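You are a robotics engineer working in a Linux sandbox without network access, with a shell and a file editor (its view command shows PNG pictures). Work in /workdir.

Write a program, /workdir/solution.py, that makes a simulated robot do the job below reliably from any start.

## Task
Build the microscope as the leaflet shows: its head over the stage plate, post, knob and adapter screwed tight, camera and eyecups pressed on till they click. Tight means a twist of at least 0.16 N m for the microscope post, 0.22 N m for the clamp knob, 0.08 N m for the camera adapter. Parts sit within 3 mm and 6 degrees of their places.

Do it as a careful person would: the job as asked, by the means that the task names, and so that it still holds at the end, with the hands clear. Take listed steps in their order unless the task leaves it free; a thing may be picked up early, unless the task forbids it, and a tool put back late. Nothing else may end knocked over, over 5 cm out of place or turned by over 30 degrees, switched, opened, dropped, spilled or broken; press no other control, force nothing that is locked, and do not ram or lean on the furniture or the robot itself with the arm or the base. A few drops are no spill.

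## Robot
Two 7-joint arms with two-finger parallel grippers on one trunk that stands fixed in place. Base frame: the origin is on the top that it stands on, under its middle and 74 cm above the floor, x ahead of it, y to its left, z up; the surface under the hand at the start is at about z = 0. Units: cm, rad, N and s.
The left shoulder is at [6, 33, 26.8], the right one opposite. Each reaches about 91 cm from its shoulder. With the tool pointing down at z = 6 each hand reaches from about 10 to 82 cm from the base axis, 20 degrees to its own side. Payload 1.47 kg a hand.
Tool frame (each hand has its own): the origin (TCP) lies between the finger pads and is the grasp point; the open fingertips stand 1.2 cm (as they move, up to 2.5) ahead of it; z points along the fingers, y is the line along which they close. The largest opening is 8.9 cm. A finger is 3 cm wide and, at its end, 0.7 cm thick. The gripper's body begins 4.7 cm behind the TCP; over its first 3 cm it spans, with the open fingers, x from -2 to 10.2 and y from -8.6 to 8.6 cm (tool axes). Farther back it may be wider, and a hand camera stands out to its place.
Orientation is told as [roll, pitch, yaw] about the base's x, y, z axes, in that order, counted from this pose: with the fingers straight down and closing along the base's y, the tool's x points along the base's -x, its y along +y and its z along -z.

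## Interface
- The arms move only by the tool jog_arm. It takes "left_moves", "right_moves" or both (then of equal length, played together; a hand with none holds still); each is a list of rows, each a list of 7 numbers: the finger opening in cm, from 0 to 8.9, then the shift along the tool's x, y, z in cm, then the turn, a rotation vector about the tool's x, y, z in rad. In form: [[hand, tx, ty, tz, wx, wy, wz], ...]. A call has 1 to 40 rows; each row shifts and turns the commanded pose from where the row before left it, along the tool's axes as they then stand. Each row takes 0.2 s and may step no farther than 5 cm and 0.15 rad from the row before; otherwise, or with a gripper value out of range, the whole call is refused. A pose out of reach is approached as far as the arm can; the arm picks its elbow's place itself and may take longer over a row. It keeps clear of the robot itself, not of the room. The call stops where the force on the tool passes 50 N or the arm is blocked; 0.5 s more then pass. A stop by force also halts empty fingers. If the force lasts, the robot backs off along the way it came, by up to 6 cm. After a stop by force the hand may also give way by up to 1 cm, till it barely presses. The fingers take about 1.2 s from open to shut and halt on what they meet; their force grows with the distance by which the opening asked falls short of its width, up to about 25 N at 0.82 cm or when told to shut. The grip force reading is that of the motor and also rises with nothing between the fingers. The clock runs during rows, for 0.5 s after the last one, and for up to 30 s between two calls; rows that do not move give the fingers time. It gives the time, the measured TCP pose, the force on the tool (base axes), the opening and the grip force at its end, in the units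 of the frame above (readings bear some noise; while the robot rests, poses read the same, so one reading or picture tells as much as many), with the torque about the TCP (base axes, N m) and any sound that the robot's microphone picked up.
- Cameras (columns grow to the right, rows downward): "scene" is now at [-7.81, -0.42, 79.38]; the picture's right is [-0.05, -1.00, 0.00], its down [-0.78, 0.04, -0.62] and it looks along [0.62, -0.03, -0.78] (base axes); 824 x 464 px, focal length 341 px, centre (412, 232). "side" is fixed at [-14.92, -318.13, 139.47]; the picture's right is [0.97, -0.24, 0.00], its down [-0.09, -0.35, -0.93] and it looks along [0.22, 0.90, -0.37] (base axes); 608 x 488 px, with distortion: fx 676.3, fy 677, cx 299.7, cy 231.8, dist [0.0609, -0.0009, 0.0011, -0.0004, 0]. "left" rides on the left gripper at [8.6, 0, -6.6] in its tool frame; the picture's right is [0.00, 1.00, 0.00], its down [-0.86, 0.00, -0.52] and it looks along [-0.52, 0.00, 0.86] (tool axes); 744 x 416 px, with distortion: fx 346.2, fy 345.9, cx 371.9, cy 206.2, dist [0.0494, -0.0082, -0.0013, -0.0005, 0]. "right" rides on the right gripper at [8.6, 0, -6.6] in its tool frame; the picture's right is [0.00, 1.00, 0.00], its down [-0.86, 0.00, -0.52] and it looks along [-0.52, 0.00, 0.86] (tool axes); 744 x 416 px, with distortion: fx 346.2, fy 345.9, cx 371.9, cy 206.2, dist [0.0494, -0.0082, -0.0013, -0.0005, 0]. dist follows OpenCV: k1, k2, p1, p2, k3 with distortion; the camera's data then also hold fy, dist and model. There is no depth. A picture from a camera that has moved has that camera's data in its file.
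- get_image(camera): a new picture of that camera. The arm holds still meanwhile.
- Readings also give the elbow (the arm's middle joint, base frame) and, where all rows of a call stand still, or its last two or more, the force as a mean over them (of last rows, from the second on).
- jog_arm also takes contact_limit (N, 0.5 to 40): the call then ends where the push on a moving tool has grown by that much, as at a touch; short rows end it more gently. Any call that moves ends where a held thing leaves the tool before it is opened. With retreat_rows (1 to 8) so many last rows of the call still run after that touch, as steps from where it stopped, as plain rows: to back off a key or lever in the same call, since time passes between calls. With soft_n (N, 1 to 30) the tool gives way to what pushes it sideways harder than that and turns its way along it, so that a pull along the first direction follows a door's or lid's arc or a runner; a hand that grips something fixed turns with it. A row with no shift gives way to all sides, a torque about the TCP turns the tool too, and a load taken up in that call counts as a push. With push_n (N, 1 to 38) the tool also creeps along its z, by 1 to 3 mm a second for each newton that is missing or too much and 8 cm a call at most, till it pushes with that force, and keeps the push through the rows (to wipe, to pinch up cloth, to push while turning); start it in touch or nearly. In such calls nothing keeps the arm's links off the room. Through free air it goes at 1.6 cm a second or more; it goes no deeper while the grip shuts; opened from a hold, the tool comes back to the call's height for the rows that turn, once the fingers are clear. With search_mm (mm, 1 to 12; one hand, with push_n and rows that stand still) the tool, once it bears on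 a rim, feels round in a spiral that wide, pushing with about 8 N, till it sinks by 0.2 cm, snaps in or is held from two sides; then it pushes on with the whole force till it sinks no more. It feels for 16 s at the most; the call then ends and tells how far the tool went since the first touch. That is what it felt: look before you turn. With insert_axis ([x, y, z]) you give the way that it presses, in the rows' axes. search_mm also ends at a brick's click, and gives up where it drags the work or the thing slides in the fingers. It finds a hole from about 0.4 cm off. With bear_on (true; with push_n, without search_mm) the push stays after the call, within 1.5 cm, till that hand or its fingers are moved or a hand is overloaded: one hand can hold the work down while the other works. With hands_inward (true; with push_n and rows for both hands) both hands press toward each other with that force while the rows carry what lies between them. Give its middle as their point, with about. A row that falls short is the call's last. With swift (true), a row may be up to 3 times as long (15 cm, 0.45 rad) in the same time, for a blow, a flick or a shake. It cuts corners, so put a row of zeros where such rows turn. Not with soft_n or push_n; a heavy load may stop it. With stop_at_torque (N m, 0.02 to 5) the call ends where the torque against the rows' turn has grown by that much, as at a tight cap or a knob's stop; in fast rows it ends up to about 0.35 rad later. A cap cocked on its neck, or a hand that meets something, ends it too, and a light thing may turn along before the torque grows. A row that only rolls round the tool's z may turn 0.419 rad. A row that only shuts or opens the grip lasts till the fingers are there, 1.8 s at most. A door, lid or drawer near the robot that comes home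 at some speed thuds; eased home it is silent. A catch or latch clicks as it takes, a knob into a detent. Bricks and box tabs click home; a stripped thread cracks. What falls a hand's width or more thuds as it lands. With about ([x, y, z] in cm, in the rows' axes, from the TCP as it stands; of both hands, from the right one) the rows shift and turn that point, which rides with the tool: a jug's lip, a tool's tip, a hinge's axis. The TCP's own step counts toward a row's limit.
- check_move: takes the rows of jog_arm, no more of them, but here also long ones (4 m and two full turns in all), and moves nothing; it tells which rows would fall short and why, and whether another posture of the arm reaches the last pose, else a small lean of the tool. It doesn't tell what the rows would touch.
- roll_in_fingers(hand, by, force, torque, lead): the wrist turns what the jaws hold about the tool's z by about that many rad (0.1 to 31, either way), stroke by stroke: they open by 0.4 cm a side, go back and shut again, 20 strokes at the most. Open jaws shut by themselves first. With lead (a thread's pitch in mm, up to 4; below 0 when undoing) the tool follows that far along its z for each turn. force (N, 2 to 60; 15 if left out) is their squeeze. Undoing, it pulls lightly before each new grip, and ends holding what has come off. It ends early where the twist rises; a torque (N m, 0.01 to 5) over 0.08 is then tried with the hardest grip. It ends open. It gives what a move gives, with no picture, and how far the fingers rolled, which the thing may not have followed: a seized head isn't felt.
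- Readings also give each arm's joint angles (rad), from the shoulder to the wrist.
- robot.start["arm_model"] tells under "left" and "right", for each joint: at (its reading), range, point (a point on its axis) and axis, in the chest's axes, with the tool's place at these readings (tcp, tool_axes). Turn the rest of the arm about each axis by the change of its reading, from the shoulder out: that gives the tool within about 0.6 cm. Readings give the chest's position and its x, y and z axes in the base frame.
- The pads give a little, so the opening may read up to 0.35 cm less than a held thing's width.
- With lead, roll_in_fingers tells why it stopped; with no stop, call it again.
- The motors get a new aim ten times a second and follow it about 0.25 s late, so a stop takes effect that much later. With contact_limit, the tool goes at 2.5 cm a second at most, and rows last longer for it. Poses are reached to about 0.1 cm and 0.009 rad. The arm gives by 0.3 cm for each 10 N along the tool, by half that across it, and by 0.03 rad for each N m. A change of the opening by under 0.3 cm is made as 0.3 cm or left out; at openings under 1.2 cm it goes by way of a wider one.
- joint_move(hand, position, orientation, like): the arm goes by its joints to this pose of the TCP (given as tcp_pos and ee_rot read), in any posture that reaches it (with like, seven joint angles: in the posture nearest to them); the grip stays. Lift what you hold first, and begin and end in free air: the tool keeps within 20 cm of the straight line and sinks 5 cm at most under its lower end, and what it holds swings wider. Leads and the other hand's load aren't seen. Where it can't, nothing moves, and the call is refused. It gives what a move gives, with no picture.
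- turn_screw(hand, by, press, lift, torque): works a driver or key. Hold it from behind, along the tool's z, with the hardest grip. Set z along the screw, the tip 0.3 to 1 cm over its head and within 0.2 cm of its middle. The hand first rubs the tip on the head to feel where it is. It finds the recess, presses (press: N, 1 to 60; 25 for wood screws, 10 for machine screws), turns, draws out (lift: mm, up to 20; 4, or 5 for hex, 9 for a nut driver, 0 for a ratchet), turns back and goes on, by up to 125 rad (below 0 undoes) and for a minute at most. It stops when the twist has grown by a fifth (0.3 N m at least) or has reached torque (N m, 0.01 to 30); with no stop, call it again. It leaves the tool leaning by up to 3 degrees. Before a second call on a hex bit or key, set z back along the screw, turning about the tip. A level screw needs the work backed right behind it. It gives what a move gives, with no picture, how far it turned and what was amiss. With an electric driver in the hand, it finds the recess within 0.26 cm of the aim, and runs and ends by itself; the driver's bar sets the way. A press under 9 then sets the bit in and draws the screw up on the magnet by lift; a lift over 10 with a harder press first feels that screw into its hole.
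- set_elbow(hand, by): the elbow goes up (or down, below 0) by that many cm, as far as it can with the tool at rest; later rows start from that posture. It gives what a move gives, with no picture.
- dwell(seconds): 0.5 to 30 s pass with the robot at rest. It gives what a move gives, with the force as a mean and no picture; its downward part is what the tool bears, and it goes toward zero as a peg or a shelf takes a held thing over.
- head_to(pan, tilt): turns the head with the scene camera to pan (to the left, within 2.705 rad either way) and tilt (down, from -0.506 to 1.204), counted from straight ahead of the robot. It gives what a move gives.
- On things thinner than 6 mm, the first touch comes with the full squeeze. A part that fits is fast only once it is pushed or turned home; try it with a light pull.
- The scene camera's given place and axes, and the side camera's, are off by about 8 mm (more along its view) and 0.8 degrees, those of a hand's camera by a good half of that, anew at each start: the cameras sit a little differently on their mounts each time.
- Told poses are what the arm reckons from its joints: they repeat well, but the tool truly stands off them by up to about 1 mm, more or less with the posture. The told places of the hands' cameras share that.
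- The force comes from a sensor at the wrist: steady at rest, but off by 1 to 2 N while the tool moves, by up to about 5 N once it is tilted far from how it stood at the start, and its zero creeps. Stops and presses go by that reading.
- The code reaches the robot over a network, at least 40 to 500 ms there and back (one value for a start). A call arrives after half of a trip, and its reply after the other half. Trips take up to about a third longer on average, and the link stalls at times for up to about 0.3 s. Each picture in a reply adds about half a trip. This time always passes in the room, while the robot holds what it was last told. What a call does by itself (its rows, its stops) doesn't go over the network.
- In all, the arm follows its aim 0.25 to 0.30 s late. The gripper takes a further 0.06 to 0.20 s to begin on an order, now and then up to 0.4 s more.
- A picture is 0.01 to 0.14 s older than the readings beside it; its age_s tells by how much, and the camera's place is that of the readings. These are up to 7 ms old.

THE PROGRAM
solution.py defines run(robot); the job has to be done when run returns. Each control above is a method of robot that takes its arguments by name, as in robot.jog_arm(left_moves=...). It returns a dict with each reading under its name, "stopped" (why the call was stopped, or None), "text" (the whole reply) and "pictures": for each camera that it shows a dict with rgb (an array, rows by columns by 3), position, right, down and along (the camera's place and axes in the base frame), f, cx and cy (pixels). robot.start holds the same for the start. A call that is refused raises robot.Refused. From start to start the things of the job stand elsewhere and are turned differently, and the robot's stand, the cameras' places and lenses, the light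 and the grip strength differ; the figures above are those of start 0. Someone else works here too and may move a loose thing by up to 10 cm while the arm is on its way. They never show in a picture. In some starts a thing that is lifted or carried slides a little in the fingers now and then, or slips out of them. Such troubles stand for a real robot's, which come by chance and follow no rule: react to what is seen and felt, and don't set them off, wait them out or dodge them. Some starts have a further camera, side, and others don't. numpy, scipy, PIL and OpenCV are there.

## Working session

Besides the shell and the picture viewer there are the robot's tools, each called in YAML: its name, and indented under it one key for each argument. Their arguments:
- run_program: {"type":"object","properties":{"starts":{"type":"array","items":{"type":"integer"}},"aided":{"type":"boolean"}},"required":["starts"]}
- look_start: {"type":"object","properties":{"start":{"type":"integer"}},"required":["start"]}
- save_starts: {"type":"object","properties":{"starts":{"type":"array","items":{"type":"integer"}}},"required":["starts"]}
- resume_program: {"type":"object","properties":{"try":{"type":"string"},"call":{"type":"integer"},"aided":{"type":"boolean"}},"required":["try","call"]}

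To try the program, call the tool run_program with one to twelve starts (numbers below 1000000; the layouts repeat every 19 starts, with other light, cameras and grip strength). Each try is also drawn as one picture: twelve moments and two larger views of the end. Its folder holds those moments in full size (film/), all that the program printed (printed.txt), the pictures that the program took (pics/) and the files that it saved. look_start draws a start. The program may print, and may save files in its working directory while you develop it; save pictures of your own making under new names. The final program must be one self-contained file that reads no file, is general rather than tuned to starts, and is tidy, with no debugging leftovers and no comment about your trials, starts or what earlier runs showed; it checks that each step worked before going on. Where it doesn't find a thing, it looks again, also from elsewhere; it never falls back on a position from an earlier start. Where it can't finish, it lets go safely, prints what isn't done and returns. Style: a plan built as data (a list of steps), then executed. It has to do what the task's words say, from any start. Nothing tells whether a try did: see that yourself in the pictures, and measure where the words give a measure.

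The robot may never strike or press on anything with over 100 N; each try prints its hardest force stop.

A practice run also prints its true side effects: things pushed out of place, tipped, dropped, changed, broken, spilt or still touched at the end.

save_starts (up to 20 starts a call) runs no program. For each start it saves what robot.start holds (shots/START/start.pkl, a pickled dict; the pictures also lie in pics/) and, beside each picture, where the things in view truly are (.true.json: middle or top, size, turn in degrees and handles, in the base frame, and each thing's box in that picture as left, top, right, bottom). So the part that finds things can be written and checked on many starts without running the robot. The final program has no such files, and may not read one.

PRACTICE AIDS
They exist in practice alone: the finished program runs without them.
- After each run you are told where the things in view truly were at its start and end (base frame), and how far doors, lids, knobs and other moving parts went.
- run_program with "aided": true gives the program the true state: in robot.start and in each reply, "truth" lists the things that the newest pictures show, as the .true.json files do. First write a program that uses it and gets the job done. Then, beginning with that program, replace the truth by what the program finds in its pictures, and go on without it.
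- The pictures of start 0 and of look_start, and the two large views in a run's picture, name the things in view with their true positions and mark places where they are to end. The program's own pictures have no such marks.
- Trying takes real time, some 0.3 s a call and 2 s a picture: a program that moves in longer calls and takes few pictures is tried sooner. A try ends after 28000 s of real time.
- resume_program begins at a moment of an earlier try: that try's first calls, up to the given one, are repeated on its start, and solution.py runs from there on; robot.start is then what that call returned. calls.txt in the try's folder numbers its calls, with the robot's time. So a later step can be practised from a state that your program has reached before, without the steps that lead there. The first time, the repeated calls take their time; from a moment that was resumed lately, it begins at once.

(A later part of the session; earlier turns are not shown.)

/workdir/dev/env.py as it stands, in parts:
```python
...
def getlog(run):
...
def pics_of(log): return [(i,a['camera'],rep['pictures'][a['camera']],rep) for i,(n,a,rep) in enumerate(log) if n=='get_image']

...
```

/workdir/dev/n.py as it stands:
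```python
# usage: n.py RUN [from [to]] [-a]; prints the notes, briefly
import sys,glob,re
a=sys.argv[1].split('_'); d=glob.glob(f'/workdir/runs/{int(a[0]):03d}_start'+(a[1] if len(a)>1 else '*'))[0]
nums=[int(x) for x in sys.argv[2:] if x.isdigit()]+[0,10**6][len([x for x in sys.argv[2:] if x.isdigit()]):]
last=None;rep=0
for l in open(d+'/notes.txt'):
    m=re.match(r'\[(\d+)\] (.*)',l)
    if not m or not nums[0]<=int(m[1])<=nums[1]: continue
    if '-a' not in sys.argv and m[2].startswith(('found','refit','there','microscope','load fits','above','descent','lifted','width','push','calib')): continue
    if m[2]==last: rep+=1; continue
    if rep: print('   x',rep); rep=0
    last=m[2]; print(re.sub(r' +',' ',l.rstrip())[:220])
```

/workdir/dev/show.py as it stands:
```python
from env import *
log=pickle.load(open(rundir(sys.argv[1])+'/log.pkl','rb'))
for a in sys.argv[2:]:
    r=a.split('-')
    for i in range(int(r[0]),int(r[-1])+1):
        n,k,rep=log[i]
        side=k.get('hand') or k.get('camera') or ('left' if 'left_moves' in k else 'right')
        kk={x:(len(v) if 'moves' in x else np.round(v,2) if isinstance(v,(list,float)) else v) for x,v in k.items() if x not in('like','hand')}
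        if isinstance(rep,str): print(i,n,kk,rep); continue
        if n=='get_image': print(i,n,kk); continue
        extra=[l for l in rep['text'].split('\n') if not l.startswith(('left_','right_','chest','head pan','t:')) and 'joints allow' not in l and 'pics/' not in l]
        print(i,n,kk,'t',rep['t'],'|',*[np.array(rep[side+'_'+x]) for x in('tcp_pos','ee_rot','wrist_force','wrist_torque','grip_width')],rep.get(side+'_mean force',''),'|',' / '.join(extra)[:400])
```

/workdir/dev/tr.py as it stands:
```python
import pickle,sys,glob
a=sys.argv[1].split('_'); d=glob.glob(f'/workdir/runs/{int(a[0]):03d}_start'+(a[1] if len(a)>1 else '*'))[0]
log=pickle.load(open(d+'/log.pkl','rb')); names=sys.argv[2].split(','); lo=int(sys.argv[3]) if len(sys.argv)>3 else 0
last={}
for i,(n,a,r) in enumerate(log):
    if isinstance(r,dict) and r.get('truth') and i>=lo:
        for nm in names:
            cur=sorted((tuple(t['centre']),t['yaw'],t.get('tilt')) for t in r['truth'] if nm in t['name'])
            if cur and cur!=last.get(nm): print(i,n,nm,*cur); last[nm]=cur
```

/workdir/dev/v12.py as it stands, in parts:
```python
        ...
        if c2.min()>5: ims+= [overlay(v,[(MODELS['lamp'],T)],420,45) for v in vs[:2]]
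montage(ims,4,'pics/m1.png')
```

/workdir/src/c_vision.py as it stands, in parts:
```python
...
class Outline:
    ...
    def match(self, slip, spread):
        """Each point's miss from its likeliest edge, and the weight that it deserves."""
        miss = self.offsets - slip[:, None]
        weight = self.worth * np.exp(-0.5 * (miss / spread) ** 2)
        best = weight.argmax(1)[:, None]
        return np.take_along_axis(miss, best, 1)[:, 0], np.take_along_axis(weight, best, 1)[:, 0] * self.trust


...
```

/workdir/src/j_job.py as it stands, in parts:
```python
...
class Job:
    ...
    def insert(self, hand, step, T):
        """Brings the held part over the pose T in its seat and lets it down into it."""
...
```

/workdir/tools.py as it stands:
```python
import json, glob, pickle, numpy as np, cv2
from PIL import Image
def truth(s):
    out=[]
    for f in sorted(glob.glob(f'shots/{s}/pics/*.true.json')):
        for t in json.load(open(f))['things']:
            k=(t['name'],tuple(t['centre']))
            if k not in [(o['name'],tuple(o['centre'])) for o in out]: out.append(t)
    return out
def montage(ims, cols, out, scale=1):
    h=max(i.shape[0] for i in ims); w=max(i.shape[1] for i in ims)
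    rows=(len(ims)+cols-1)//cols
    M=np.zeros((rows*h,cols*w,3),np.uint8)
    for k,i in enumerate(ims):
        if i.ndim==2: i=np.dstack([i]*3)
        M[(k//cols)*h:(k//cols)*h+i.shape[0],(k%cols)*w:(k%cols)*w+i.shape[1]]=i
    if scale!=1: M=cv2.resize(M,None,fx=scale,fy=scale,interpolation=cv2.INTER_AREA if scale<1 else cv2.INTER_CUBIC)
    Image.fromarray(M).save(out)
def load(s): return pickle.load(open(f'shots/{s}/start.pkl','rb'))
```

run_program:
  starts: [47,48,49,50,51,52]
  aided: true

```text
start 47: the program ran to its end; ended at 1532 s after 701 calls; force stops 0; side effects: none; picture: runs/027_start47/film.png
truly, at the start (base frame, cm): stage plate middle [33.1, 35.9, 0.8], turned -29.0 degrees; spot lamp middle [62.3, -3.3, 1.2], turned 87.0 degrees; spot lamp middle [62.2, -24.5, 1.3], turned -37.0 degrees; spacer sleeve middle [56.3, -15.8, 6.2], turned 87.0 degrees; focus arm middle [40.9, -13.5, 3.7], turned 90.0 degrees; microscope head middle [40.2, -24.2, 6.6], turned 90.0 degrees; eyepiece middle [36.5, 21.5, 3.2], turned 90.0 degrees; eyepiece middle [42.7, 20.2, 3.2], turned -42.0 degrees; microscope post middle [46.2, 15.2, 2.4], turned 90.0 degrees; clamp knob middle [64.9, 7.5, 1.0], turned 138.0 degrees; eyecup middle [49.7, 21.5, 1.5], turned 90.0 degrees; eyecup middle [56.5, 21.5, 1.5], turned 90.0 degrees; camera adapter middle [54.6, 40.2, 1.9], turned 163.0 degrees; microscope camera middle [37.3, 26.9, 2.6], turned 17.0 degrees; microscope base middle [46.5, 2.0, 2.2], turned 90.0 degrees; work tray middle [46.5, 2.0, 1.1], turned 90.0 degrees
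truly, at the end (base frame, cm): stage plate middle [47.1, 2.0, 2.7], turned 32.0 degrees; spot lamp middle [47.1, 7.0, 6.1], turned -90.0 degrees; spot lamp middle [47.0, -2.9, 6.1], turned 90.0 degrees; spacer sleeve middle [38.6, 2.1, 7.8], turned 102.0 degrees; focus arm middle [43.5, 2.0, 16.3], turned 90.0 degrees; microscope head middle [49.2, 2.0, 17.0], turned 90.0 degrees; eyepiece middle [54.3, 5.0, 22.3], turned -140.0 degrees; eyepiece middle [54.3, -1.2, 22.3], turned -131.0 degrees; microscope post middle [38.6, 2.0, 11.4], turned 11.0 degrees; clamp knob middle [38.6, 2.0, 20.2], turned 40.0 degrees; eyecup middle [56.1, -1.2, 24.2], turned 97.0 degrees; eyecup middle [56.2, 5.0, 24.2], turned 91.0 degrees; camera adapter middle [47.0, 2.0, 21.8], turned 174.0 degrees; microscope camera middle [47.0, 2.0, 24.8], turned 6.0 degrees
The microscope is built.
cpu 190

start 48: the program ran to its end; ended at 1357 s after 616 calls; force stops 0; side effects: none; picture: runs/027_start48/film.png
truly, at the start (base frame, cm): stage plate middle [35.6, 31.1, 0.9], turned -60.0 degrees; spot lamp middle [57.4, -28.9, 1.4], turned 161.0 degrees; spot lamp middle [67.3, -30.4, 1.2], turned 64.0 degrees; spacer sleeve middle [58.7, -11.9, 6.2], turned -166.0 degrees; focus arm middle [45.9, -13.5, 3.7], turned 90.0 degrees; microscope head middle [43.5, -25.0, 6.6], turned -168.0 degrees; eyepiece middle [41.5, 21.5, 3.2], turned 90.0 degrees; eyepiece middle [48.0, 21.5, 3.2], turned 90.0 degrees; microscope post middle [51.3, 15.1, 2.4], turned 90.0 degrees; clamp knob middle [68.3, 11.0, 1.0], turned -57.0 degrees; eyecup middle [54.7, 21.5, 1.5], turned 90.0 degrees; eyecup middle [61.5, 21.5, 1.5], turned 90.0 degrees; camera adapter middle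 [68.8, 3.1, 1.9], turned 107.0 degrees; microscope camera middle [52.3, 34.9, 2.4], turned -150.0 degrees; microscope leaflet middle [19.9, -3.6, 13.3], turned 81.0 degrees; microscope base middle [51.5, 2.0, 2.2], turned 90.0 degrees
truly, at the end (base frame, cm): stage plate middle [52.0, 2.0, 2.7], turned -165.0 degrees; spot lamp middle [52.0, 7.0, 6.1], turned -90.0 degrees; spot lamp middle [52.0, -2.9, 6.1], turned 90.0 degrees; spacer sleeve middle [43.6, 2.0, 7.8], turned -166.0 degrees; focus arm middle [48.5, 2.1, 16.3], turned 90.0 degrees; microscope head middle [54.2, 2.1, 17.0], turned 90.0 degrees; eyepiece middle [59.3, -1.0, 22.3], turned 177.0 degrees; eyepiece middle [59.4, 5.1, 22.4], turned 134.0 degrees; microscope post middle [43.6, 2.0, 11.4], turned -126.0 degrees; clamp knob middle [43.6, 2.0, 20.2], turned -116.0 degrees; eyecup middle [61.4, 5.1, 24.1], turned 88.0 degrees; eyecup middle [61.2, -1.1, 24.2], turned 58.0 degrees; camera adapter middle [52.0, 2.1, 21.8], turned 92.0 degrees; microscope camera middle [52.0, 2.1, 24.8], turned 81.0 degrees
The microscope is built.
cpu 154

start 49: the program ran to its end; ended at 256 s after 135 calls; force stops 0; side effects: none; picture: runs/027_start49/film.png
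truly, at the start (base frame, cm): stage plate middle [32.5, 24.2, 0.4], turned -92.0 degrees; spot lamp middle [66.2, -12.0, 1.3], turned -138.0 degrees; spot lamp middle [67.5, -16.1, 1.4], turned -159.0 degrees; spacer sleeve middle [57.8, -11.1, 6.2], turned -18.0 degrees; focus arm middle [45.9, -13.5, 3.7], turned 90.0 degrees; microscope head middle [45.5, -25.4, 6.6], turned 174.0 degrees; eyepiece middle [41.5, 21.5, 3.2], turned 90.0 degrees; eyepiece middle [48.0, 21.5, 3.2], turned 90.0 degrees; microscope post middle [51.3, 15.2, 2.4], turned 90.0 degrees; clamp knob middle [61.3, 34.7, 1.5], turned 13.0 degrees; eyecup middle [54.7, 21.5, 1.5], turned 90.0 degrees; eyecup middle [60.5, 20.1, 1.5], turned -88.0 degrees; camera adapter middle [66.9, 12.1, 2.4], turned -60.0 degrees; microscope camera middle [50.0, 35.6, 2.3], turned -63.0 degrees; microscope leaflet middle [19.9, -3.5, 13.3], turned 79.0 degrees; microscope base middle [51.5, 2.0, 2.2], turned 90.0 degrees
truly, at the end (base frame, cm): stage plate middle [52.1, 2.0, 2.7], turned -107.0 degrees; spot lamp middle [52.1, 7.1, 6.1], turned -90.0 degrees; spot lamp middle [67.1, -16.3, 1.4], turned -161.0 degrees; spacer sleeve middle [57.8, -11.1, 6.2], turned -18.0 degrees; focus arm middle [45.9, -13.5, 3.7], turned 90.0 degrees; microscope head middle [45.5, -25.4, 6.6], turned 174.0 degrees; eyepiece middle [41.5, 21.5, 3.2], turned 90.0 degrees; eyepiece middle [48.0, 21.5, 3.2], turned 90.0 degrees; microscope post middle [51.3, 15.2, 2.4], turned 90.0 degrees; clamp knob middle [61.3, 34.7, 1.5], turned 13.0 degrees; eyecup middle [54.7, 21.5, 1.5], turned 90.0 degrees; eyecup middle [60.5, 20.1, 1.5], turned -88.0 degrees; camera adapter middle [66.8, 12.0, 2.4], turned -57.0 degrees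; microscope camera middle [50.0, 35.6, 2.3], turned -63.0 degrees
right lamp: the fingers find no way to it.
Not done: right lamp, post, sleeve, focus arm, clamp knob, focus arm over the stage, head, camera adapter, camera, left eyepiece, right eyepiece, head straight, left eyecup, right eyecup, head straight at the end.
cpu 44

start 50: the program ran to its end; ended at 1476 s after 626 calls; force stops 0; side effects: none; picture: runs/027_start50/film.png
truly, at the start (base frame, cm): stage plate middle [50.8, 30.7, 0.8], turned 73.0 degrees; spot lamp middle [53.1, -29.0, 1.5], turned -57.0 degrees; spot lamp middle [67.5, -32.7, 1.4], turned -123.0 degrees; spacer sleeve middle [57.8, -16.8, 6.2], turned -39.0 degrees; focus arm middle [45.9, -18.5, 3.7], turned 90.0 degrees; microscope head middle [39.2, -32.6, 6.6], turned 151.0 degrees; eyepiece middle [41.5, 16.5, 3.2], turned 90.0 degrees; eyepiece middle [48.0, 16.5, 3.2], turned 90.0 degrees; microscope post middle [51.3, 10.1, 2.4], turned 90.0 degrees; clamp knob middle [55.2, 23.5, 1.7], turned 73.0 degrees; eyecup middle [54.7, 16.5, 1.5], turned 90.0 degrees; eyecup middle [61.5, 16.5, 1.5], turned 90.0 degrees; camera adapter middle [37.8, 22.9, 2.6], turned 51.0 degrees; microscope camera middle [69.9, 22.6, 1.9], turned -156.0 degrees; microscope leaflet middle [20.1, -0.4, 13.3], turned 80.0 degrees; microscope base middle [51.5, -3.0, 2.2], turned 90.0 degrees
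truly, at the end (base frame, cm): stage plate middle [52.0, -3.0, 2.7], turned 18.0 degrees; spot lamp middle [52.0, 2.0, 6.1], turned -90.0 degrees; spot lamp middle [52.0, -8.0, 6.1], turned 90.0 degrees; spacer sleeve middle [43.6, -3.0, 7.8], turned -40.0 degrees; focus arm middle [48.5, -3.0, 16.3], turned 89.0 degrees; microscope head middle [54.2, -3.0, 17.0], turned 90.0 degrees; eyepiece middle [59.3, 0.1, 22.4], turned 55.0 degrees; eyepiece middle [59.4, -6.1, 22.3], turned 130.0 degrees; microscope post middle [43.6, -3.0, 11.4], turned -32.0 degrees; clamp knob middle [43.6, -3.0, 20.2], turned 39.0 degrees; eyecup middle [61.2, 0.1, 24.2], turned 90.0 degrees; eyecup middle [61.2, -6.1, 24.2], turned 60.0 degrees; camera adapter middle [52.0, -3.1, 21.8], turned -69.0 degrees; microscope camera middle [52.0, -3.1, 24.8], turned 175.0 degrees
The microscope is built.
cpu 200

start 51: the program ran to its end; ended at 1470 s after 628 calls; force stops 0; side effects: none; picture: runs/027_start51/film.png
truly, at the start (base frame, cm): stage plate middle [37.9, 24.4, 1.0], turned 114.0 degrees; spot lamp middle [57.6, -34.5, 1.5], turned -174.0 degrees; spot lamp middle [67.6, -7.0, 0.8], turned 144.0 degrees; spacer sleeve middle [57.7, -23.8, 6.2], turned -125.0 degrees; focus arm middle [45.9, -23.5, 3.7], turned 90.0 degrees; microscope head middle [47.1, -36.5, 6.6], turned 90.0 degrees; eyepiece middle [42.4, 11.9, 3.2], turned 35.0 degrees; eyepiece middle [48.0, 11.5, 3.2], turned 90.0 degrees; microscope post middle [51.3, 5.1, 2.4], turned 90.0 degrees; clamp knob middle [50.8, 28.7, 1.0], turned 145.0 degrees; eyecup middle [54.7, 11.5, 1.5], turned 90.0 degrees; eyecup middle [61.5, 11.5, 1.5], turned 90.0 degrees; camera adapter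 middle [68.9, 16.0, 1.9], turned -141.0 degrees; microscope camera middle [61.0, 23.8, 2.6], turned 111.0 degrees; microscope leaflet middle [22.0, -1.2, 13.3], turned 92.0 degrees; microscope base middle [51.5, -8.0, 2.2], turned 90.0 degrees
truly, at the end (base frame, cm): stage plate middle [52.0, -8.0, 2.7], turned -4.0 degrees; spot lamp middle [52.0, -13.0, 6.1], turned 90.0 degrees; spot lamp middle [52.0, -3.1, 6.1], turned -90.0 degrees; spacer sleeve middle [43.6, -8.0, 7.8], turned -81.0 degrees; focus arm middle [48.5, -8.1, 16.3], turned 89.0 degrees; microscope head middle [54.2, -8.1, 17.0], turned 90.0 degrees; eyepiece middle [59.3, -5.0, 22.3], turned -26.0 degrees; eyepiece middle [59.3, -11.2, 22.3], turned 122.0 degrees; microscope post middle [43.6, -8.0, 11.4], turned 70.0 degrees; clamp knob middle [43.6, -8.0, 20.2], turned 95.0 degrees; eyecup middle [61.2, -5.0, 24.2], turned 93.0 degrees; eyecup middle [61.2, -11.2, 24.2], turned 122.0 degrees; camera adapter middle [51.9, -8.1, 21.8], turned -126.0 degrees; microscope camera middle [52.0, -8.1, 24.8], turned 75.0 degrees
The microscope is built.
cpu 190

start 52: the program ran to its end; ended at 591 s after 270 calls; force stops 0; side effects: none; picture: runs/027_start52/film.png
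truly, at the start (base frame, cm): stage plate middle [39.4, 33.7, 1.1], turned -28.0 degrees; spot lamp middle [37.4, -26.2, 1.5], turned 141.0 degrees; spot lamp middle [71.2, 7.8, 0.9], turned 133.0 degrees; spacer sleeve middle [59.2, -11.5, 6.2], turned -170.0 degrees; focus arm middle [45.9, -13.5, 3.7], turned 90.0 degrees; microscope head middle [47.1, -30.3, 6.6], turned 37.0 degrees; eyepiece middle [41.5, 21.5, 3.2], turned 90.0 degrees; eyepiece middle [48.0, 21.5, 3.2], turned 90.0 degrees; microscope post middle [51.3, 15.1, 2.4], turned 90.0 degrees; clamp knob middle [68.3, 20.3, 1.0], turned 106.0 degrees; eyecup middle [54.4, 20.1, 1.5], turned -172.0 degrees; eyecup middle [61.5, 21.5, 1.5], turned 90.0 degrees; camera adapter middle [54.3, 40.8, 1.9], turned -60.0 degrees; microscope camera middle [68.6, 29.5, 1.9], turned -161.0 degrees; microscope base middle [51.5, 2.0, 2.2], turned 90.0 degrees; work tray middle [51.5, 2.0, 1.1], turned 90.0 degrees
truly, at the end (base frame, cm): stage plate middle [52.1, 2.0, 2.7], turned -60.0 degrees; spot lamp middle [48.2, -7.2, 2.4], turned 48.0 degrees; spot lamp middle [52.1, 6.9, 6.1], turned -90.0 degrees; spacer sleeve middle [59.2, -11.5, 6.2], turned -170.0 degrees; focus arm middle [45.9, -13.5, 3.7], turned 90.0 degrees; microscope head middle [47.1, -30.3, 6.6], turned 37.0 degrees; eyepiece middle [41.5, 21.5, 3.2], turned 90.0 degrees; eyepiece middle [48.0, 21.5, 3.2], turned 90.0 degrees; microscope post middle [51.3, 15.1, 2.4], turned 90.0 degrees; clamp knob middle [68.3, 20.3, 1.0], turned 106.0 degrees; eyecup middle [54.4, 20.1, 1.5], turned -172.0 degrees; eyecup middle [61.5, 21.5, 1.5], turned 90.0 degrees; camera adapter middle [54.3, 40.8, 1.9], turned -60.0 degrees; microscope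 camera middle [68.6, 29.5, 1.9], turned -161.0 degrees
right lamp: the fingers find no way to it.
Not done: right lamp, post, sleeve, focus arm, clamp knob, focus arm over the stage, head, camera adapter, camera, left eyepiece, right eyepiece, head straight, left eyecup, right eyecup, head straight at the end.
cpu 124
```

```bash
cd /workdir; python3 dev/n.py 27_49 30 140 -a | grep -v "load fits" | cut -c1-170;  python3 dev/tr.py 27_49 'lamp' | cut -c1-150 | tail -22
```

```text
[34] found head [ 45.35 -27.63 0.73] 0.63
[34] found focus arm [ 41.06 -13.52 0.76] 0.59
[34] found sleeve [ 57.89 -11.15 0.67] 0.43
[34] found post [60.37 15.09 2.48] 0.48
[34] found camera [50.05 35.17 0.39] 0.56
[34] found knob [61.42 34.38 0.54] 0.69
[34] found stage plate [32.67 24.21 0.04] 0.71
[34] found eyepiece [48.06 21.41 0.8 ] 0.34
[34] found eyepiece [41.59 21.48 0.77] 0.32
[34] found adapter [66.39 12.15 0.52] 0.40
[34] found lamp [ 69.68 -14.03 0.81] 0.51
[34] found lamp [ 70.03 -19.35 0.72] 0.50
[34] found eyecup [54.74 21.47 0.78] 0.42
[34] found eyecup [60.58 20.09 0.73] 0.42
[34] == stage plate t 58.90
[34] leg stage plate 2.10 right 0 [52.19 1.97 2.3 ] True
[41] refit stage plate [-0.04 -0.01 -0.05] up [-0.01 0.03 1. ] 0.72
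[41] leg stage plate 1.87 right 0 [52.19 1.97 2.3 ] True
[44] there stage plate [-0.02 0. -0. ] 0.72
[44] refit stage plate [-0. 0.01 0.02] up [-0.04 0. 1. ] 0.77
[46] descent [-0.02 -0.04 0.05] [0.5 0.5 0.4]
[47] there stage plate [-0. -0.01 0.03] 0.63
[48] width 5.81 5.80 [0.4 0.5 0.7] 27.6
[49] lifted None 5.81 [0.6 0.3 0.1]
[50] load stage plate [0.01 0.01 0.02] [-0. -0.02 -0. ] sight 0.00 0.55
[53] load stage plate [ 0.01 -0.01 0.02] [ 0. -0.01 -0. ] sight 0.02 0.61
[54] == stage plate hover t 105.60
[55] load stage plate [-0. 0.01 -0. ] [0. 0. 0.] sight 0.02 0.51
[55] sight [0.01 0.04 0.03] 0.45
   x 1
[56] above [ 0. -0.03 0.78] [0.4 0.3 0.4] 5.81
[58] press [-0. -0.04 -0. ] [-0.3 -0.3 3.3] 5.81
[64] microscope [[-0.03 0.02 0.01 -0.04 -0.09 -0.18]] 0.65
[64] seated stage plate [ 0.04 -0. -0.07] [ 1.09 -0.05 0. ] 0.68
[64] == left lamp t 118.10
[64] leg lamp 4.74 left 3 [52.18 8.4 2.31] True
[73] refit lamp [-0.06 0.06 0.16] up [0.45 0.89 0.02] 0.58
[73] leg lamp 13.83 left 51 [41.33 47.72 0.65] False
[79] refit lamp [ 0.03 0.02 -0.03] up [0.16 0.98 0.09] 0.54
[79] leg lamp 13.82 left 51 [41.33 47.72 0.65] False
[82] there lamp [ 0.03 0.06 -0.01] 0.54
[82] refit lamp [-0.03 0.04 -0.16] up [0.12 0.99 0.11] 0.55
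[84] descent [0.04 0.06 0.04] [0.6 0.3 1.2]
[86] width 1.19 1.17 [ 0. -0.3 0.3] 28.3
[87] lifted None 1.19 [-0.1 -0.4 0. ]
[88] load lamp [0. 0.01 0. ] [-0. 0. -0.] sight -0.12 0.55
[92] load lamp [-0.01 -0. -0.01] [-0. 0. 0.] sight -0.14 0.65
[95] put down [ 0.05 -0.05 -0.14] [-0.1 0.1 2.4]
[97] leg lamp 4.21 left 3 [52.18 8.4 2.31] True
[101] refit lamp [ 0.09 0. -0.02] up [0.02 1. 0.06] 0.54
[101] leg lamp 4.25 left 3 [52.18 8.4 2.31] True
[104] there lamp [-0.03 -0.01 -0. ] 0.63
[104] refit lamp [-0.03 0.01 -0.01] up [-0.01 1. 0.05] 0.62
[106] descent [-0.03 0.1 0.08] [-0.3 -0.2 0.4]
[108] width 1.19 1.17 [-0.3 -0.1 0.8] 27.8
[109] lifted None 1.19 [-0.4 -0.4 -0.1]
[110] load lamp [0.03 0. 0.04] [-0. 0.01 0. ] sight 0.07 0.45
[114] load lamp [ 0.03 -0. 0.05] [-0. -0.02 0. ] sight 0.01 0.55
[115] == left lamp hover t 219.40
[116] load lamp [ 0.01 -0.02 0.01] [-0. -0.01 0. ] sight -0.02 0.50
[116] sight [-0.07 -0.02 0.02] 0.67
[116] sight [-0.06 -0.02 0.01] 0.71
[117] above [ 0.01 -0.11 1.83] [ 0.5 -0.4 -0.3] 1.19
[119] press [-0.05 -0.02 -0.01] [-0.5 0.5 3.4] 1.19
[125] microscope [[-0. 0.01 0.03 -0.09 -0.22 0.03]] 0.63
[125] seated left lamp [-0.01 0.07 0.07] [0.33 1.33 0.02] 0.60
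[125] == right lamp t 232.80
[125] leg lamp inf left 0 [52.15 -4.39 2.33] True
[133] refit lamp [-0.51 -0.25 -0.01] up [0.45 0.89 0.01] 0.65
[133] leg lamp inf left 0 [52.15 -4.39 2.33] True
0 start lamp ((61.3, 34.7, 1.5), 13.0, 18) ((66.2, -12.0, 1.3), -138.0, 85) ((67.5, -16.1, 1.4), -159.0, 90)
84 jog_arm lamp ((61.3, 34.7, 1.5), 13.0, 18) ((66.2, -12.0, 1.3), -138.0, 85) ((67.4, -16.1, 1.6), -163.0, 95)
85 get_image lamp ((61.3, 34.7, 1.5), 13.0, 18) ((66.2, -12.0, 1.3), -138.0, 85) ((67.4, -16.1, 1.6), -164.0, 95)
86 jog_arm lamp ((61.3, 34.7, 1.5), 13.0, 18) ((66.2, -12.0, 1.3), -138.0, 84) ((67.1, -16.3, 1.5), -161.0, 91)
87 jog_arm lamp ((61.3, 34.7, 1.5), 13.0, 18) ((66.2, -11.9, 6.3), -138.0, 84) ((67.1, -16.3, 1.4), -161.0, 90)
89 joint_move lamp ((61.3, 34.7, 1.5), 13.0, 18) ((66.2, -11.9, 14.3), -138.0, 84) ((67.1, -16.3, 1.4), -161.0, 90)
90 joint_move lamp ((61.3, 34.7, 1.5), 13.0, 18) ((62.9, 21.2, 11.0), -63.0, 72) ((67.1, -16.3, 1.4), -161.0, 90)
91 joint_move lamp ((42.6, 44.0, 6.1), 0.0, 88) ((61.3, 34.7, 1.5), 13.0, 18) ((67.1, -16.3, 1.4), -161.0, 90)
92 get_image lamp ((42.6, 44.1, 6.1), 0.0, 88) ((61.3, 34.7, 1.5), 13.0, 18) ((67.1, -16.3, 1.4), -161.0, 90)
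93 jog_arm lamp ((42.6, 44.0, 1.5), 0.0, 88) ((61.3, 34.7, 1.5), 13.0, 18) ((67.1, -16.3, 1.4), -161.0, 90)
94 jog_arm lamp ((42.5, 43.9, 0.8), 0.0, 88) ((61.3, 34.7, 1.5), 13.0, 18) ((67.1, -16.3, 1.4), -161.0, 90)
95 jog_arm lamp ((42.6, 43.9, 0.8), 0.0, 88) ((61.3, 34.7, 1.5), 13.0, 18) ((67.1, -16.3, 1.4), -161.0, 90)
108 jog_arm lamp ((42.6, 43.9, 0.8), -1.0, 87) ((61.3, 34.7, 1.5), 13.0, 18) ((67.1, -16.3, 1.4), -161.0, 90)
109 jog_arm lamp ((42.5, 43.9, 5.8), -1.0, 87) ((61.3, 34.7, 1.5), 13.0, 18) ((67.1, -16.3, 1.4), -161.0, 90)
110 get_image lamp ((42.6, 43.9, 5.8), -1.0, 87) ((61.3, 34.7, 1.5), 13.0, 18) ((67.1, -16.3, 1.4), -161.0, 90)
111 joint_move lamp ((47.4, 29.9, 12.4), -23.0, 60) ((61.3, 34.7, 1.5), 13.0, 18) ((67.1, -16.3, 1.4), -161.0, 90)
112 joint_move lamp ((46.3, 7.1, 25.5), -90.0, 1) ((61.3, 34.7, 1.5), 13.0, 18) ((67.1, -16.3, 1.4), -161.0, 90)
113 joint_move lamp ((52.3, 7.1, 11.5), -90.0, 1) ((61.3, 34.7, 1.5), 13.0, 18) ((67.1, -16.3, 1.4), -161.0, 90)
114 get_image lamp ((52.2, 7.1, 11.4), -90.0, 1) ((61.3, 34.7, 1.5), 13.0, 18) ((67.1, -16.3, 1.4), -161.0, 90)
115 jog_arm lamp ((52.2, 7.1, 9.0), -90.0, 1) ((61.3, 34.7, 1.5), 13.0, 18) ((67.1, -16.3, 1.4), -161.0, 90)
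117 jog_arm lamp ((52.0, 7.0, 7.9), -90.0, 1) ((61.3, 34.7, 1.5), 13.0, 18) ((67.1, -16.3, 1.4), -161.0, 90)
118 jog_arm lamp ((52.1, 7.1, 6.1), -90.0, 1) ((61.3, 34.7, 1.5), 13.0, 18) ((67.1, -16.3, 1.4), -161.0, 90)
```

```bash
cd /workdir && python3 dev/n.py 27_52 60 270 -a | grep -v -E "load fits|there|descent" | cut -c1-170;  python3 dev/tr.py 27_52 'lamp' 100| cut -c1-150 | tail -50
```

```text
[64] microscope [[ 0.02 0.01 0.02 0. -0.12 -0.02]] 0.67
[64] seated stage plate [ 0.01 -0.02 -0.06] [ 0.31 -0.32 -0. ] 0.66
[64] == left lamp t 144.50
[64] leg lamp 8.98 left 17 [56.72 29.74 1.35] False
[68] refit lamp [-0.06 -0.05 -0.49] up [0.05 1. 0.03] 0.55
[68] leg lamp 9.99 left 43 [56.72 29.74 1.35] False
[73] refit lamp [-0.15 0.19 0.04] up [0.06 1. 0.02] 0.63
[73] leg lamp 10.40 left 43 [56.72 29.74 1.35] False
[76] refit lamp [ 0.03 -0.02 -0.06] up [0.11 0.99 0.02] 0.57
[80] width 1.20 1.17 [ 0.3 0.2 -0.4] 27.3
[81] STOP jog_arm stopped in row 5 (left hand): the held thing left the tool; the commanded pose is now the measured one
[81] TROUBLE the lamp has slipped stopped in row 5 (left hand): the held thing left the tool; the commanded pose is now the measured one ['', '']
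[91] seek lamp [[ 0.77 0.63 0.03] / [68.08 4.58 0.69]] 0.69
[91] leg lamp 9.95 left 23 [56.72 29.74 1.35] False
[95] refit lamp [-0.03 0.01 0.02] up [0.02 1. 0.03] 0.66
[95] leg lamp 9.95 left 23 [56.72 29.74 1.35] False
[99] refit lamp [ 0.02 -0.03 -0.05] up [0.04 1. 0.04] 0.58
[103] width 1.20 1.17 [ 0.6 0.4 -0.4] 28.1
[104] lifted None 1.20 [ 0.3 0.4 -1.4]
[105] load lamp [-0.06 -0.02 -0.07] [0. 0. 0.] sight -0.14 0.54
[107] load lamp [-0. -0.01 -0.01] [0. 0.01 0. ] sight -0.15 0.56
[110] put down [ 0.03 -0.02 0.05] [0.1 0.5 2.7]
[112] leg lamp 4.44 left 3 [52.07 8.43 2.32] True
[116] refit lamp [ 0. -0.06 0.01] up [0.02 1. 0.04] 0.60
[116] leg lamp 4.39 left 3 [52.07 8.43 2.32] True
[119] refit lamp [-0.01 0.03 0.04] up [0.03 1. 0.03] 0.62
[123] width 1.20 1.17 [ 0.3 -0.2 -0.9] 27.5
[124] lifted None 1.20 [ 0.3 0. -1.6]
[125] load lamp [-0.03 0. -0.03] [ 0.01 -0. -0. ] sight -0.03 0.57
[128] load lamp [0.01 0. 0.01] [ 0. -0. -0.] sight -0.07 0.58
[129] == left lamp hover t 306.40
[130] load lamp [ 0. -0. 0.01] [ 0. -0. -0.] sight -0.05 0.64
[130] sight [-0.07 0.02 -0.04] 0.68
[130] sight [-0.09 0.03 -0.05] 0.70
[131] above [-0.02 0.12 1.88] [ 0.4 0.4 -0.5] 1.20
[133] press [-0.03 0.12 0.12] [-0.4 0.9 4.3] 1.20
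[139] microscope [[-0.01 0. -0.01 0.08 -0.14 0.02]] 0.68
[139] seated left lamp [-0.05 0.01 0.04] [-0.09 3.25 -0.61] 0.60
[139] == right lamp t 321.70
[139] leg lamp 9.24 left 14 [41.6 29.23 1.35] False
[143] refit lamp [ 0. 0.01 -0.01] up [0.01 1. 0.04] 0.60
[143] leg lamp 8.61 left 14 [41.6 29.23 1.35] False
[146] refit lamp [0.02 0.02 0.06] up [-0. 1. 0.05] 0.55
[149] TROUBLE the fingers missed the lamp None ['', '']
[149] leg lamp 8.92 left 16 [50.24 27.56 1.35] False
[154] refit lamp [-0.01 -0.04 -0.01] up [0.04 1. 0.03] 0.59
[154] leg lamp 9.47 left 178 [50.24 27.56 1.35] False
[158] refit lamp [ 0.01 -0.02 -0.05] up [0.04 1. 0.04] 0.60
[162] width 2.56 2.58 [ 0.8 0.2 -0.7] 27.7
[163] lifted None 2.56 [ 0.6 0.2 -1.1]
[164] load lamp [-0.01 -0.05 -0.01] [-0. 0.01 0.01] sight 0.02 0.53
[165] HEARD thud
[165] STOP joint_move stopped (left hand): the held thing left the tool; the commanded pose is now the measured one
[165] TROUBLE the lamp has slipped stopped (left hand): the held thing left the tool; the commanded pose is now the measured one ['thud', '']
[175] seek lamp [[ 1. 0. -0.03] / [43.88 -6.52 1.88]] 0.25
[193] seek lamp [[ 0.99 -0.06 0.14] / [44.11 -6.15 0.94]] 0.31
[193] leg lamp inf left 0 [52.12 -4.37 2.31] True
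[199] refit lamp [-0.08 0.01 -0.59] up [ 0.06 -0.97 0.22] 0.18
[199] seek lamp [[ 0.99 -0.03 0.1 ] / [43.88 -6.16 0.97]] 0.17
[206] seek lamp [[ 1. -0.03 0.02] / [43.96 -6.22 1.35]] 0.26
[226] seek lamp [[ 0.98 -0.07 0.2 ] / [44.1 -6.09 0.61]] 0.30
[233] refit lamp [-0.15 -0.13 0.02] up [ 0.08 -0.98 0.17] 0.17
[233] seek lamp [[ 1. -0.01 0.07] / [43.83 -6.33 1.25]] 0.18
[240] seek lamp [[ -0.87 0.49 0.05] / [ 54.86 -13.45 1.37]] 0.24
[260] seek lamp [[ 0.98 -0.07 0.2 ] / [44.1 -6.11 0.67]] 0.31
[260] TROUBLE the lamp is not seen clearly None ['thud', '']
[260] leg lamp inf left 0 [52.12 -4.37 2.31] True
[267] refit lamp [-0.07 0.1 0.24] up [ 0.02 -1. 0.09] 0.24
[267] seek lamp [[-0.73 0.67 0.15] / [47.05 -7.89 2.83]] 0.18
[267] leg lamp inf left 0 [52.12 -4.37 2.31] True
100 jog_arm lamp ((37.4, -26.2, 1.5), 141.0, 88) ((68.3, 20.3, 1.0), 106.0, 0) ((70.2, 7.9, 0.8), 129.0, 88)
103 jog_arm lamp ((37.4, -26.2, 1.5), 141.0, 88) ((68.3, 20.3, 1.0), 106.0, 0) ((70.2, 7.9, 0.8), 130.0, 88)
104 jog_arm lamp ((37.4, -26.2, 1.5), 141.0, 88) ((68.3, 20.3, 1.0), 106.0, 0) ((70.1, 7.9, 5.8), 130.0, 88)
105 get_image lamp ((37.4, -26.2, 1.5), 141.0, 88) ((68.3, 20.3, 1.0), 106.0, 0) ((70.2, 7.9, 5.8), 130.0, 88)
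106 joint_move lamp ((37.4, -26.2, 1.5), 141.0, 88) ((52.8, 30.5, 6.4), -120.0, 88) ((68.3, 20.3, 1.0), 106.0, 0)
108 jog_arm lamp ((37.4, -26.2, 1.5), 141.0, 88) ((52.8, 30.4, 2.0), -120.0, 88) ((68.3, 20.3, 1.0), 106.0, 0)
109 jog_arm lamp ((37.4, -26.2, 1.5), 141.0, 88) ((52.8, 30.4, 1.5), -120.0, 87) ((68.3, 20.3, 1.0), 106.0, 0)
111 jog_arm lamp ((37.4, -26.2, 1.5), 141.0, 88) ((52.8, 30.4, 1.5), -120.0, 88) ((68.3, 20.3, 1.0), 106.0, 0)
123 jog_arm lamp ((37.4, -26.2, 1.5), 141.0, 88) ((52.9, 30.5, 1.5), -120.0, 88) ((68.3, 20.3, 1.0), 106.0, 0)
124 jog_arm lamp ((37.4, -26.2, 1.5), 141.0, 88) ((52.9, 30.5, 6.5), -120.0, 88) ((68.3, 20.3, 1.0), 106.0, 0)
125 get_image lamp ((37.4, -26.2, 1.5), 141.0, 88) ((52.9, 30.5, 6.4), -120.0, 88) ((68.3, 20.3, 1.0), 106.0, 0)
126 joint_move lamp ((37.4, -26.2, 1.5), 141.0, 88) ((55.1, 8.2, 14.5), -138.0, 74) ((68.3, 20.3, 1.0), 106.0, 0)
127 joint_move lamp ((37.4, -26.2, 1.5), 141.0, 88) ((52.1, 7.1, 11.5), -89.0, 0) ((68.3, 20.3, 1.0), 106.0, 0)
129 jog_arm lamp ((37.4, -26.2, 1.5), 141.0, 88) ((52.0, 7.1, 8.9), -90.0, 0) ((68.3, 20.3, 1.0), 106.0, 0)
130 get_image lamp ((37.4, -26.2, 1.5), 141.0, 88) ((52.0, 7.1, 9.0), -90.0, 1) ((68.3, 20.3, 1.0), 106.0, 0)
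131 jog_arm lamp ((37.4, -26.2, 1.5), 141.0, 88) ((52.1, 7.2, 7.9), -89.0, 1) ((68.3, 20.3, 1.0), 106.0, 0)
132 jog_arm lamp ((37.4, -26.2, 1.5), 141.0, 88) ((52.1, 7.2, 6.1), -89.0, 1) ((68.3, 20.3, 1.0), 106.0, 0)
133 jog_arm lamp ((37.4, -26.2, 1.5), 141.0, 88) ((52.1, 7.1, 6.1), -89.0, 1) ((68.3, 20.3, 1.0), 106.0, 0)
134 jog_arm lamp ((37.4, -26.2, 1.5), 141.0, 88) ((52.1, 6.9, 6.1), -90.0, 3) ((68.3, 20.3, 1.0), 106.0, 0)
162 jog_arm lamp ((37.5, -26.1, 1.5), 140.0, 88) ((52.1, 6.9, 6.1), -90.0, 3) ((68.3, 20.3, 1.0), 106.0, 0)
163 jog_arm lamp ((37.5, -26.1, 6.5), 140.0, 88) ((52.1, 6.9, 6.1), -90.0, 3) ((68.3, 20.3, 1.0), 106.0, 0)
165 joint_move lamp ((48.2, -7.2, 2.4), 48.0, 105) ((52.1, 6.9, 6.1), -90.0, 3) ((68.3, 20.3, 1.0), 106.0, 0)
```

```bash
cd /workdir && python3 - <<'E'
import sys; sys.path.insert(0,'dev')
from env import *
ims=[]
for run,want in (('27_49',(130,133)),('27_52',(196,199,264,267))):
    P=pics_of(getlog(run)); print([i for i,*_ in P][-12:])
    sel=[x for x in P if x[0] in want] or P[-2:]
    for i,c,p,r in sel:
        im=(255*(p['rgb']/255.)**0.75).astype(np.uint8); cv2.putText(im,run+' '+str(i),(4,20),0,0.7,(255,0,0),2); ims.append(im)
montage(ims,2,'pics/m1.png')
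E
```

```text
[92, 99, 101, 104, 107, 110, 114, 116, 123, 125, 130, 133]
[238, 240, 243, 245, 247, 250, 254, 256, 258, 260, 264, 267]
```

View /workdir/pics/m1.png

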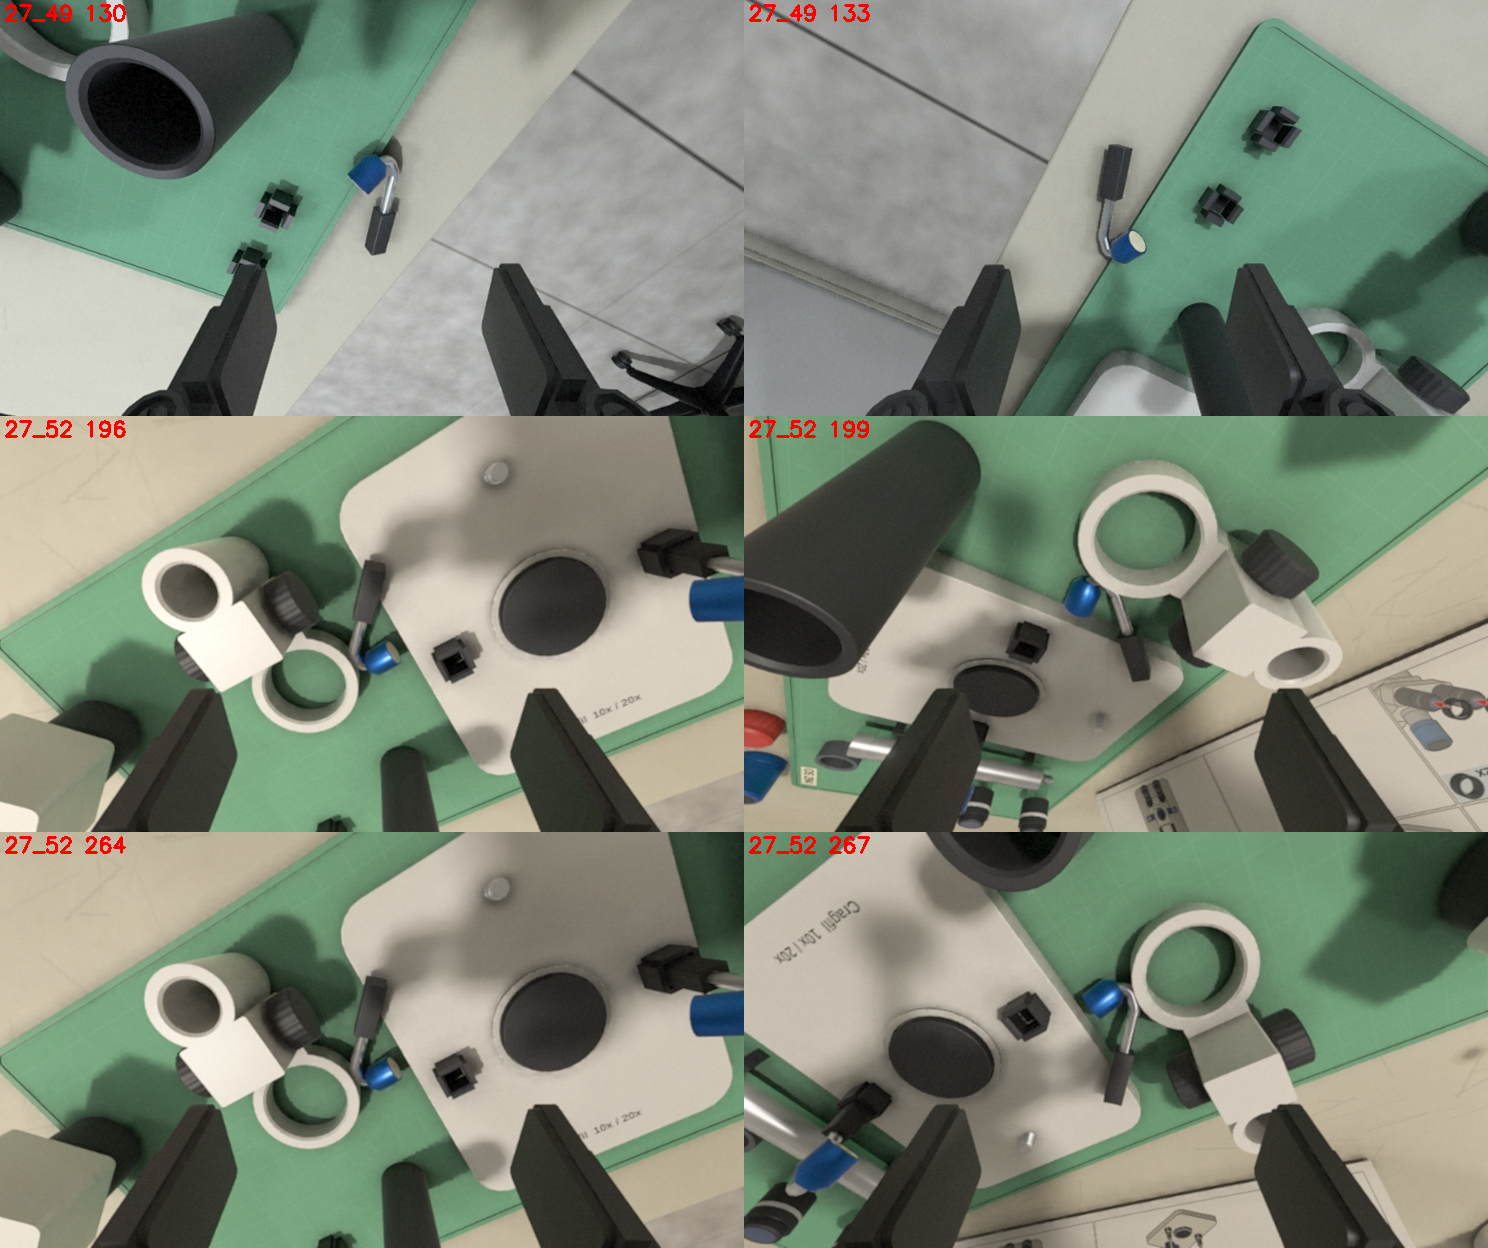

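```bash
cd /workdir && for r in runs/0[12]*; do [ -f $r/notes.txt ] || continue; n=$(grep -c "lifted" $r/notes.txt); s=$(grep -E "STOP.*left the tool|HEARD.*thud" $r/notes.txt | cut -c1-40 | tr '\n' '|'); l=$(grep -E "^\[[0-9]+\] load [a-z]" $r/notes.txt | grep -v fits | python3 -c "
import sys,re
o=[]
for l in sys.stdin:
    m=re.match(r'(\[\d+\]) load ([a-z ]+) \[(.*?)\] \[(.*?)\]',l)
    if m and (max(abs(float(x)) for x in m[3].split())>0.25 or max(abs(float(x)) for x in m[4].split())>0.08): o.append(' '.join(m[0].split()))
print(*o)"); echo "$r lifts $n $s $l"; done; python3 dev/show.py 27_52 80-82 | cut -c1-700 | head -40
```

```text
runs/010_start23 lifts 9  [66] load lamp [ 0.15 0.02 -0.27] [0.01 0.01 0.01]
runs/011_start23 lifts 0  
runs/012_start23 lifts 1  
runs/013_start23 lifts 1  
runs/014_start23 lifts 1  
runs/015_start23 lifts 8  
runs/016_start23 lifts 0  
runs/017_start23 lifts 2  [15] load eyecup [-1.1 0.09 1.19] [-0. -0.04 -0. ] [49] load eyecup [ 0.48 -0.02 -0.8 ] [-0. 0.13 -0. ]
runs/018_start23 lifts 2  
runs/019_start38 lifts 6  [76] load lamp [ 0.27 0.11 -0.34] [-0. 0.03 0. ]
runs/019_start39 lifts 3  
runs/021_start38 lifts 3  
runs/021_start39 lifts 19  [213] load post [ 0.16 -0. -0.49] [-0. 0.02 0. ] [388] load adapter [-0.23 0.01 -0.14] [ 0.01 -0.21 0. ]
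runs/021_start40 lifts 18  
runs/021_start41 lifts 18  
runs/022_start41 lifts 0  
runs/023_start41 lifts 0  
runs/024_start40 lifts 0  
runs/025_start38 lifts 17  
runs/025_start39 lifts 17  
runs/026_start42 lifts 17  [178] load post [ 0.04 0. -0.28] [-0. 0.03 0. ]
runs/026_start43 lifts 17  
runs/026_start44 lifts 16  
runs/026_start45 lifts 17  [79] load lamp [-0.68 -0.07 0.15] [0. 0.01 0.01]
runs/026_start46 lifts 20  [315] load knob [-0.13 0.01 0.02] [ 0. 0.09 -0. ]
runs/026_start47 lifts 0  
runs/027_start47 lifts 20 [121] STOP joint_move stopped (left hand|[342] STOP jog_arm stopped in row 7 (lef| [466] load head [ 0.1 -0.03 0.32] [ 0. -0.05 0.01]
runs/027_start48 lifts 17  
runs/027_start49 lifts 3  
runs/027_start50 lifts 17 [84] STOP jog_arm stopped in row 7 (righ| [194] load lamp [ 0.09 -0.03 0.11] [0. 0.13 0.01]
runs/027_start51 lifts 17 [140] STOP jog_arm stopped in row 7 (rig| 
runs/027_start52 lifts 4 [81] STOP jog_arm stopped in row 5 (left|[165] HEARD thud|[165] STOP joint_move stopped (left hand| 
80 jog_arm {'left_moves': 1} t 198.0 | [70.52  5.1   3.28] [ 0.11 -0.3   0.74] [ 0.3  0.2 -0.4] [-0.01  0.02  0.01] 1.2 [0.27, 0.21, -0.36] | 
81 jog_arm {'left_moves': 7, 'contact_limit': 12} t 199.9 | [70.51  5.11  6.33] [ 0.11 -0.3   0.74] [ 0.4  0.1 -0.7] [0.02 0.05 0.02] 0.0  | stopped in row 5 (left hand): the held thing left the tool; the commanded pose is now the measured one
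82 jog_arm {'left_moves': 6} t 201.9 | [70.51  5.11  6.33] [ 0.11 -0.3   0.74] [ 0.4  0.3 -0.7] [-0.01  0.04  0.01] 0.0 [0.4, 0.2, -0.73] | 
```

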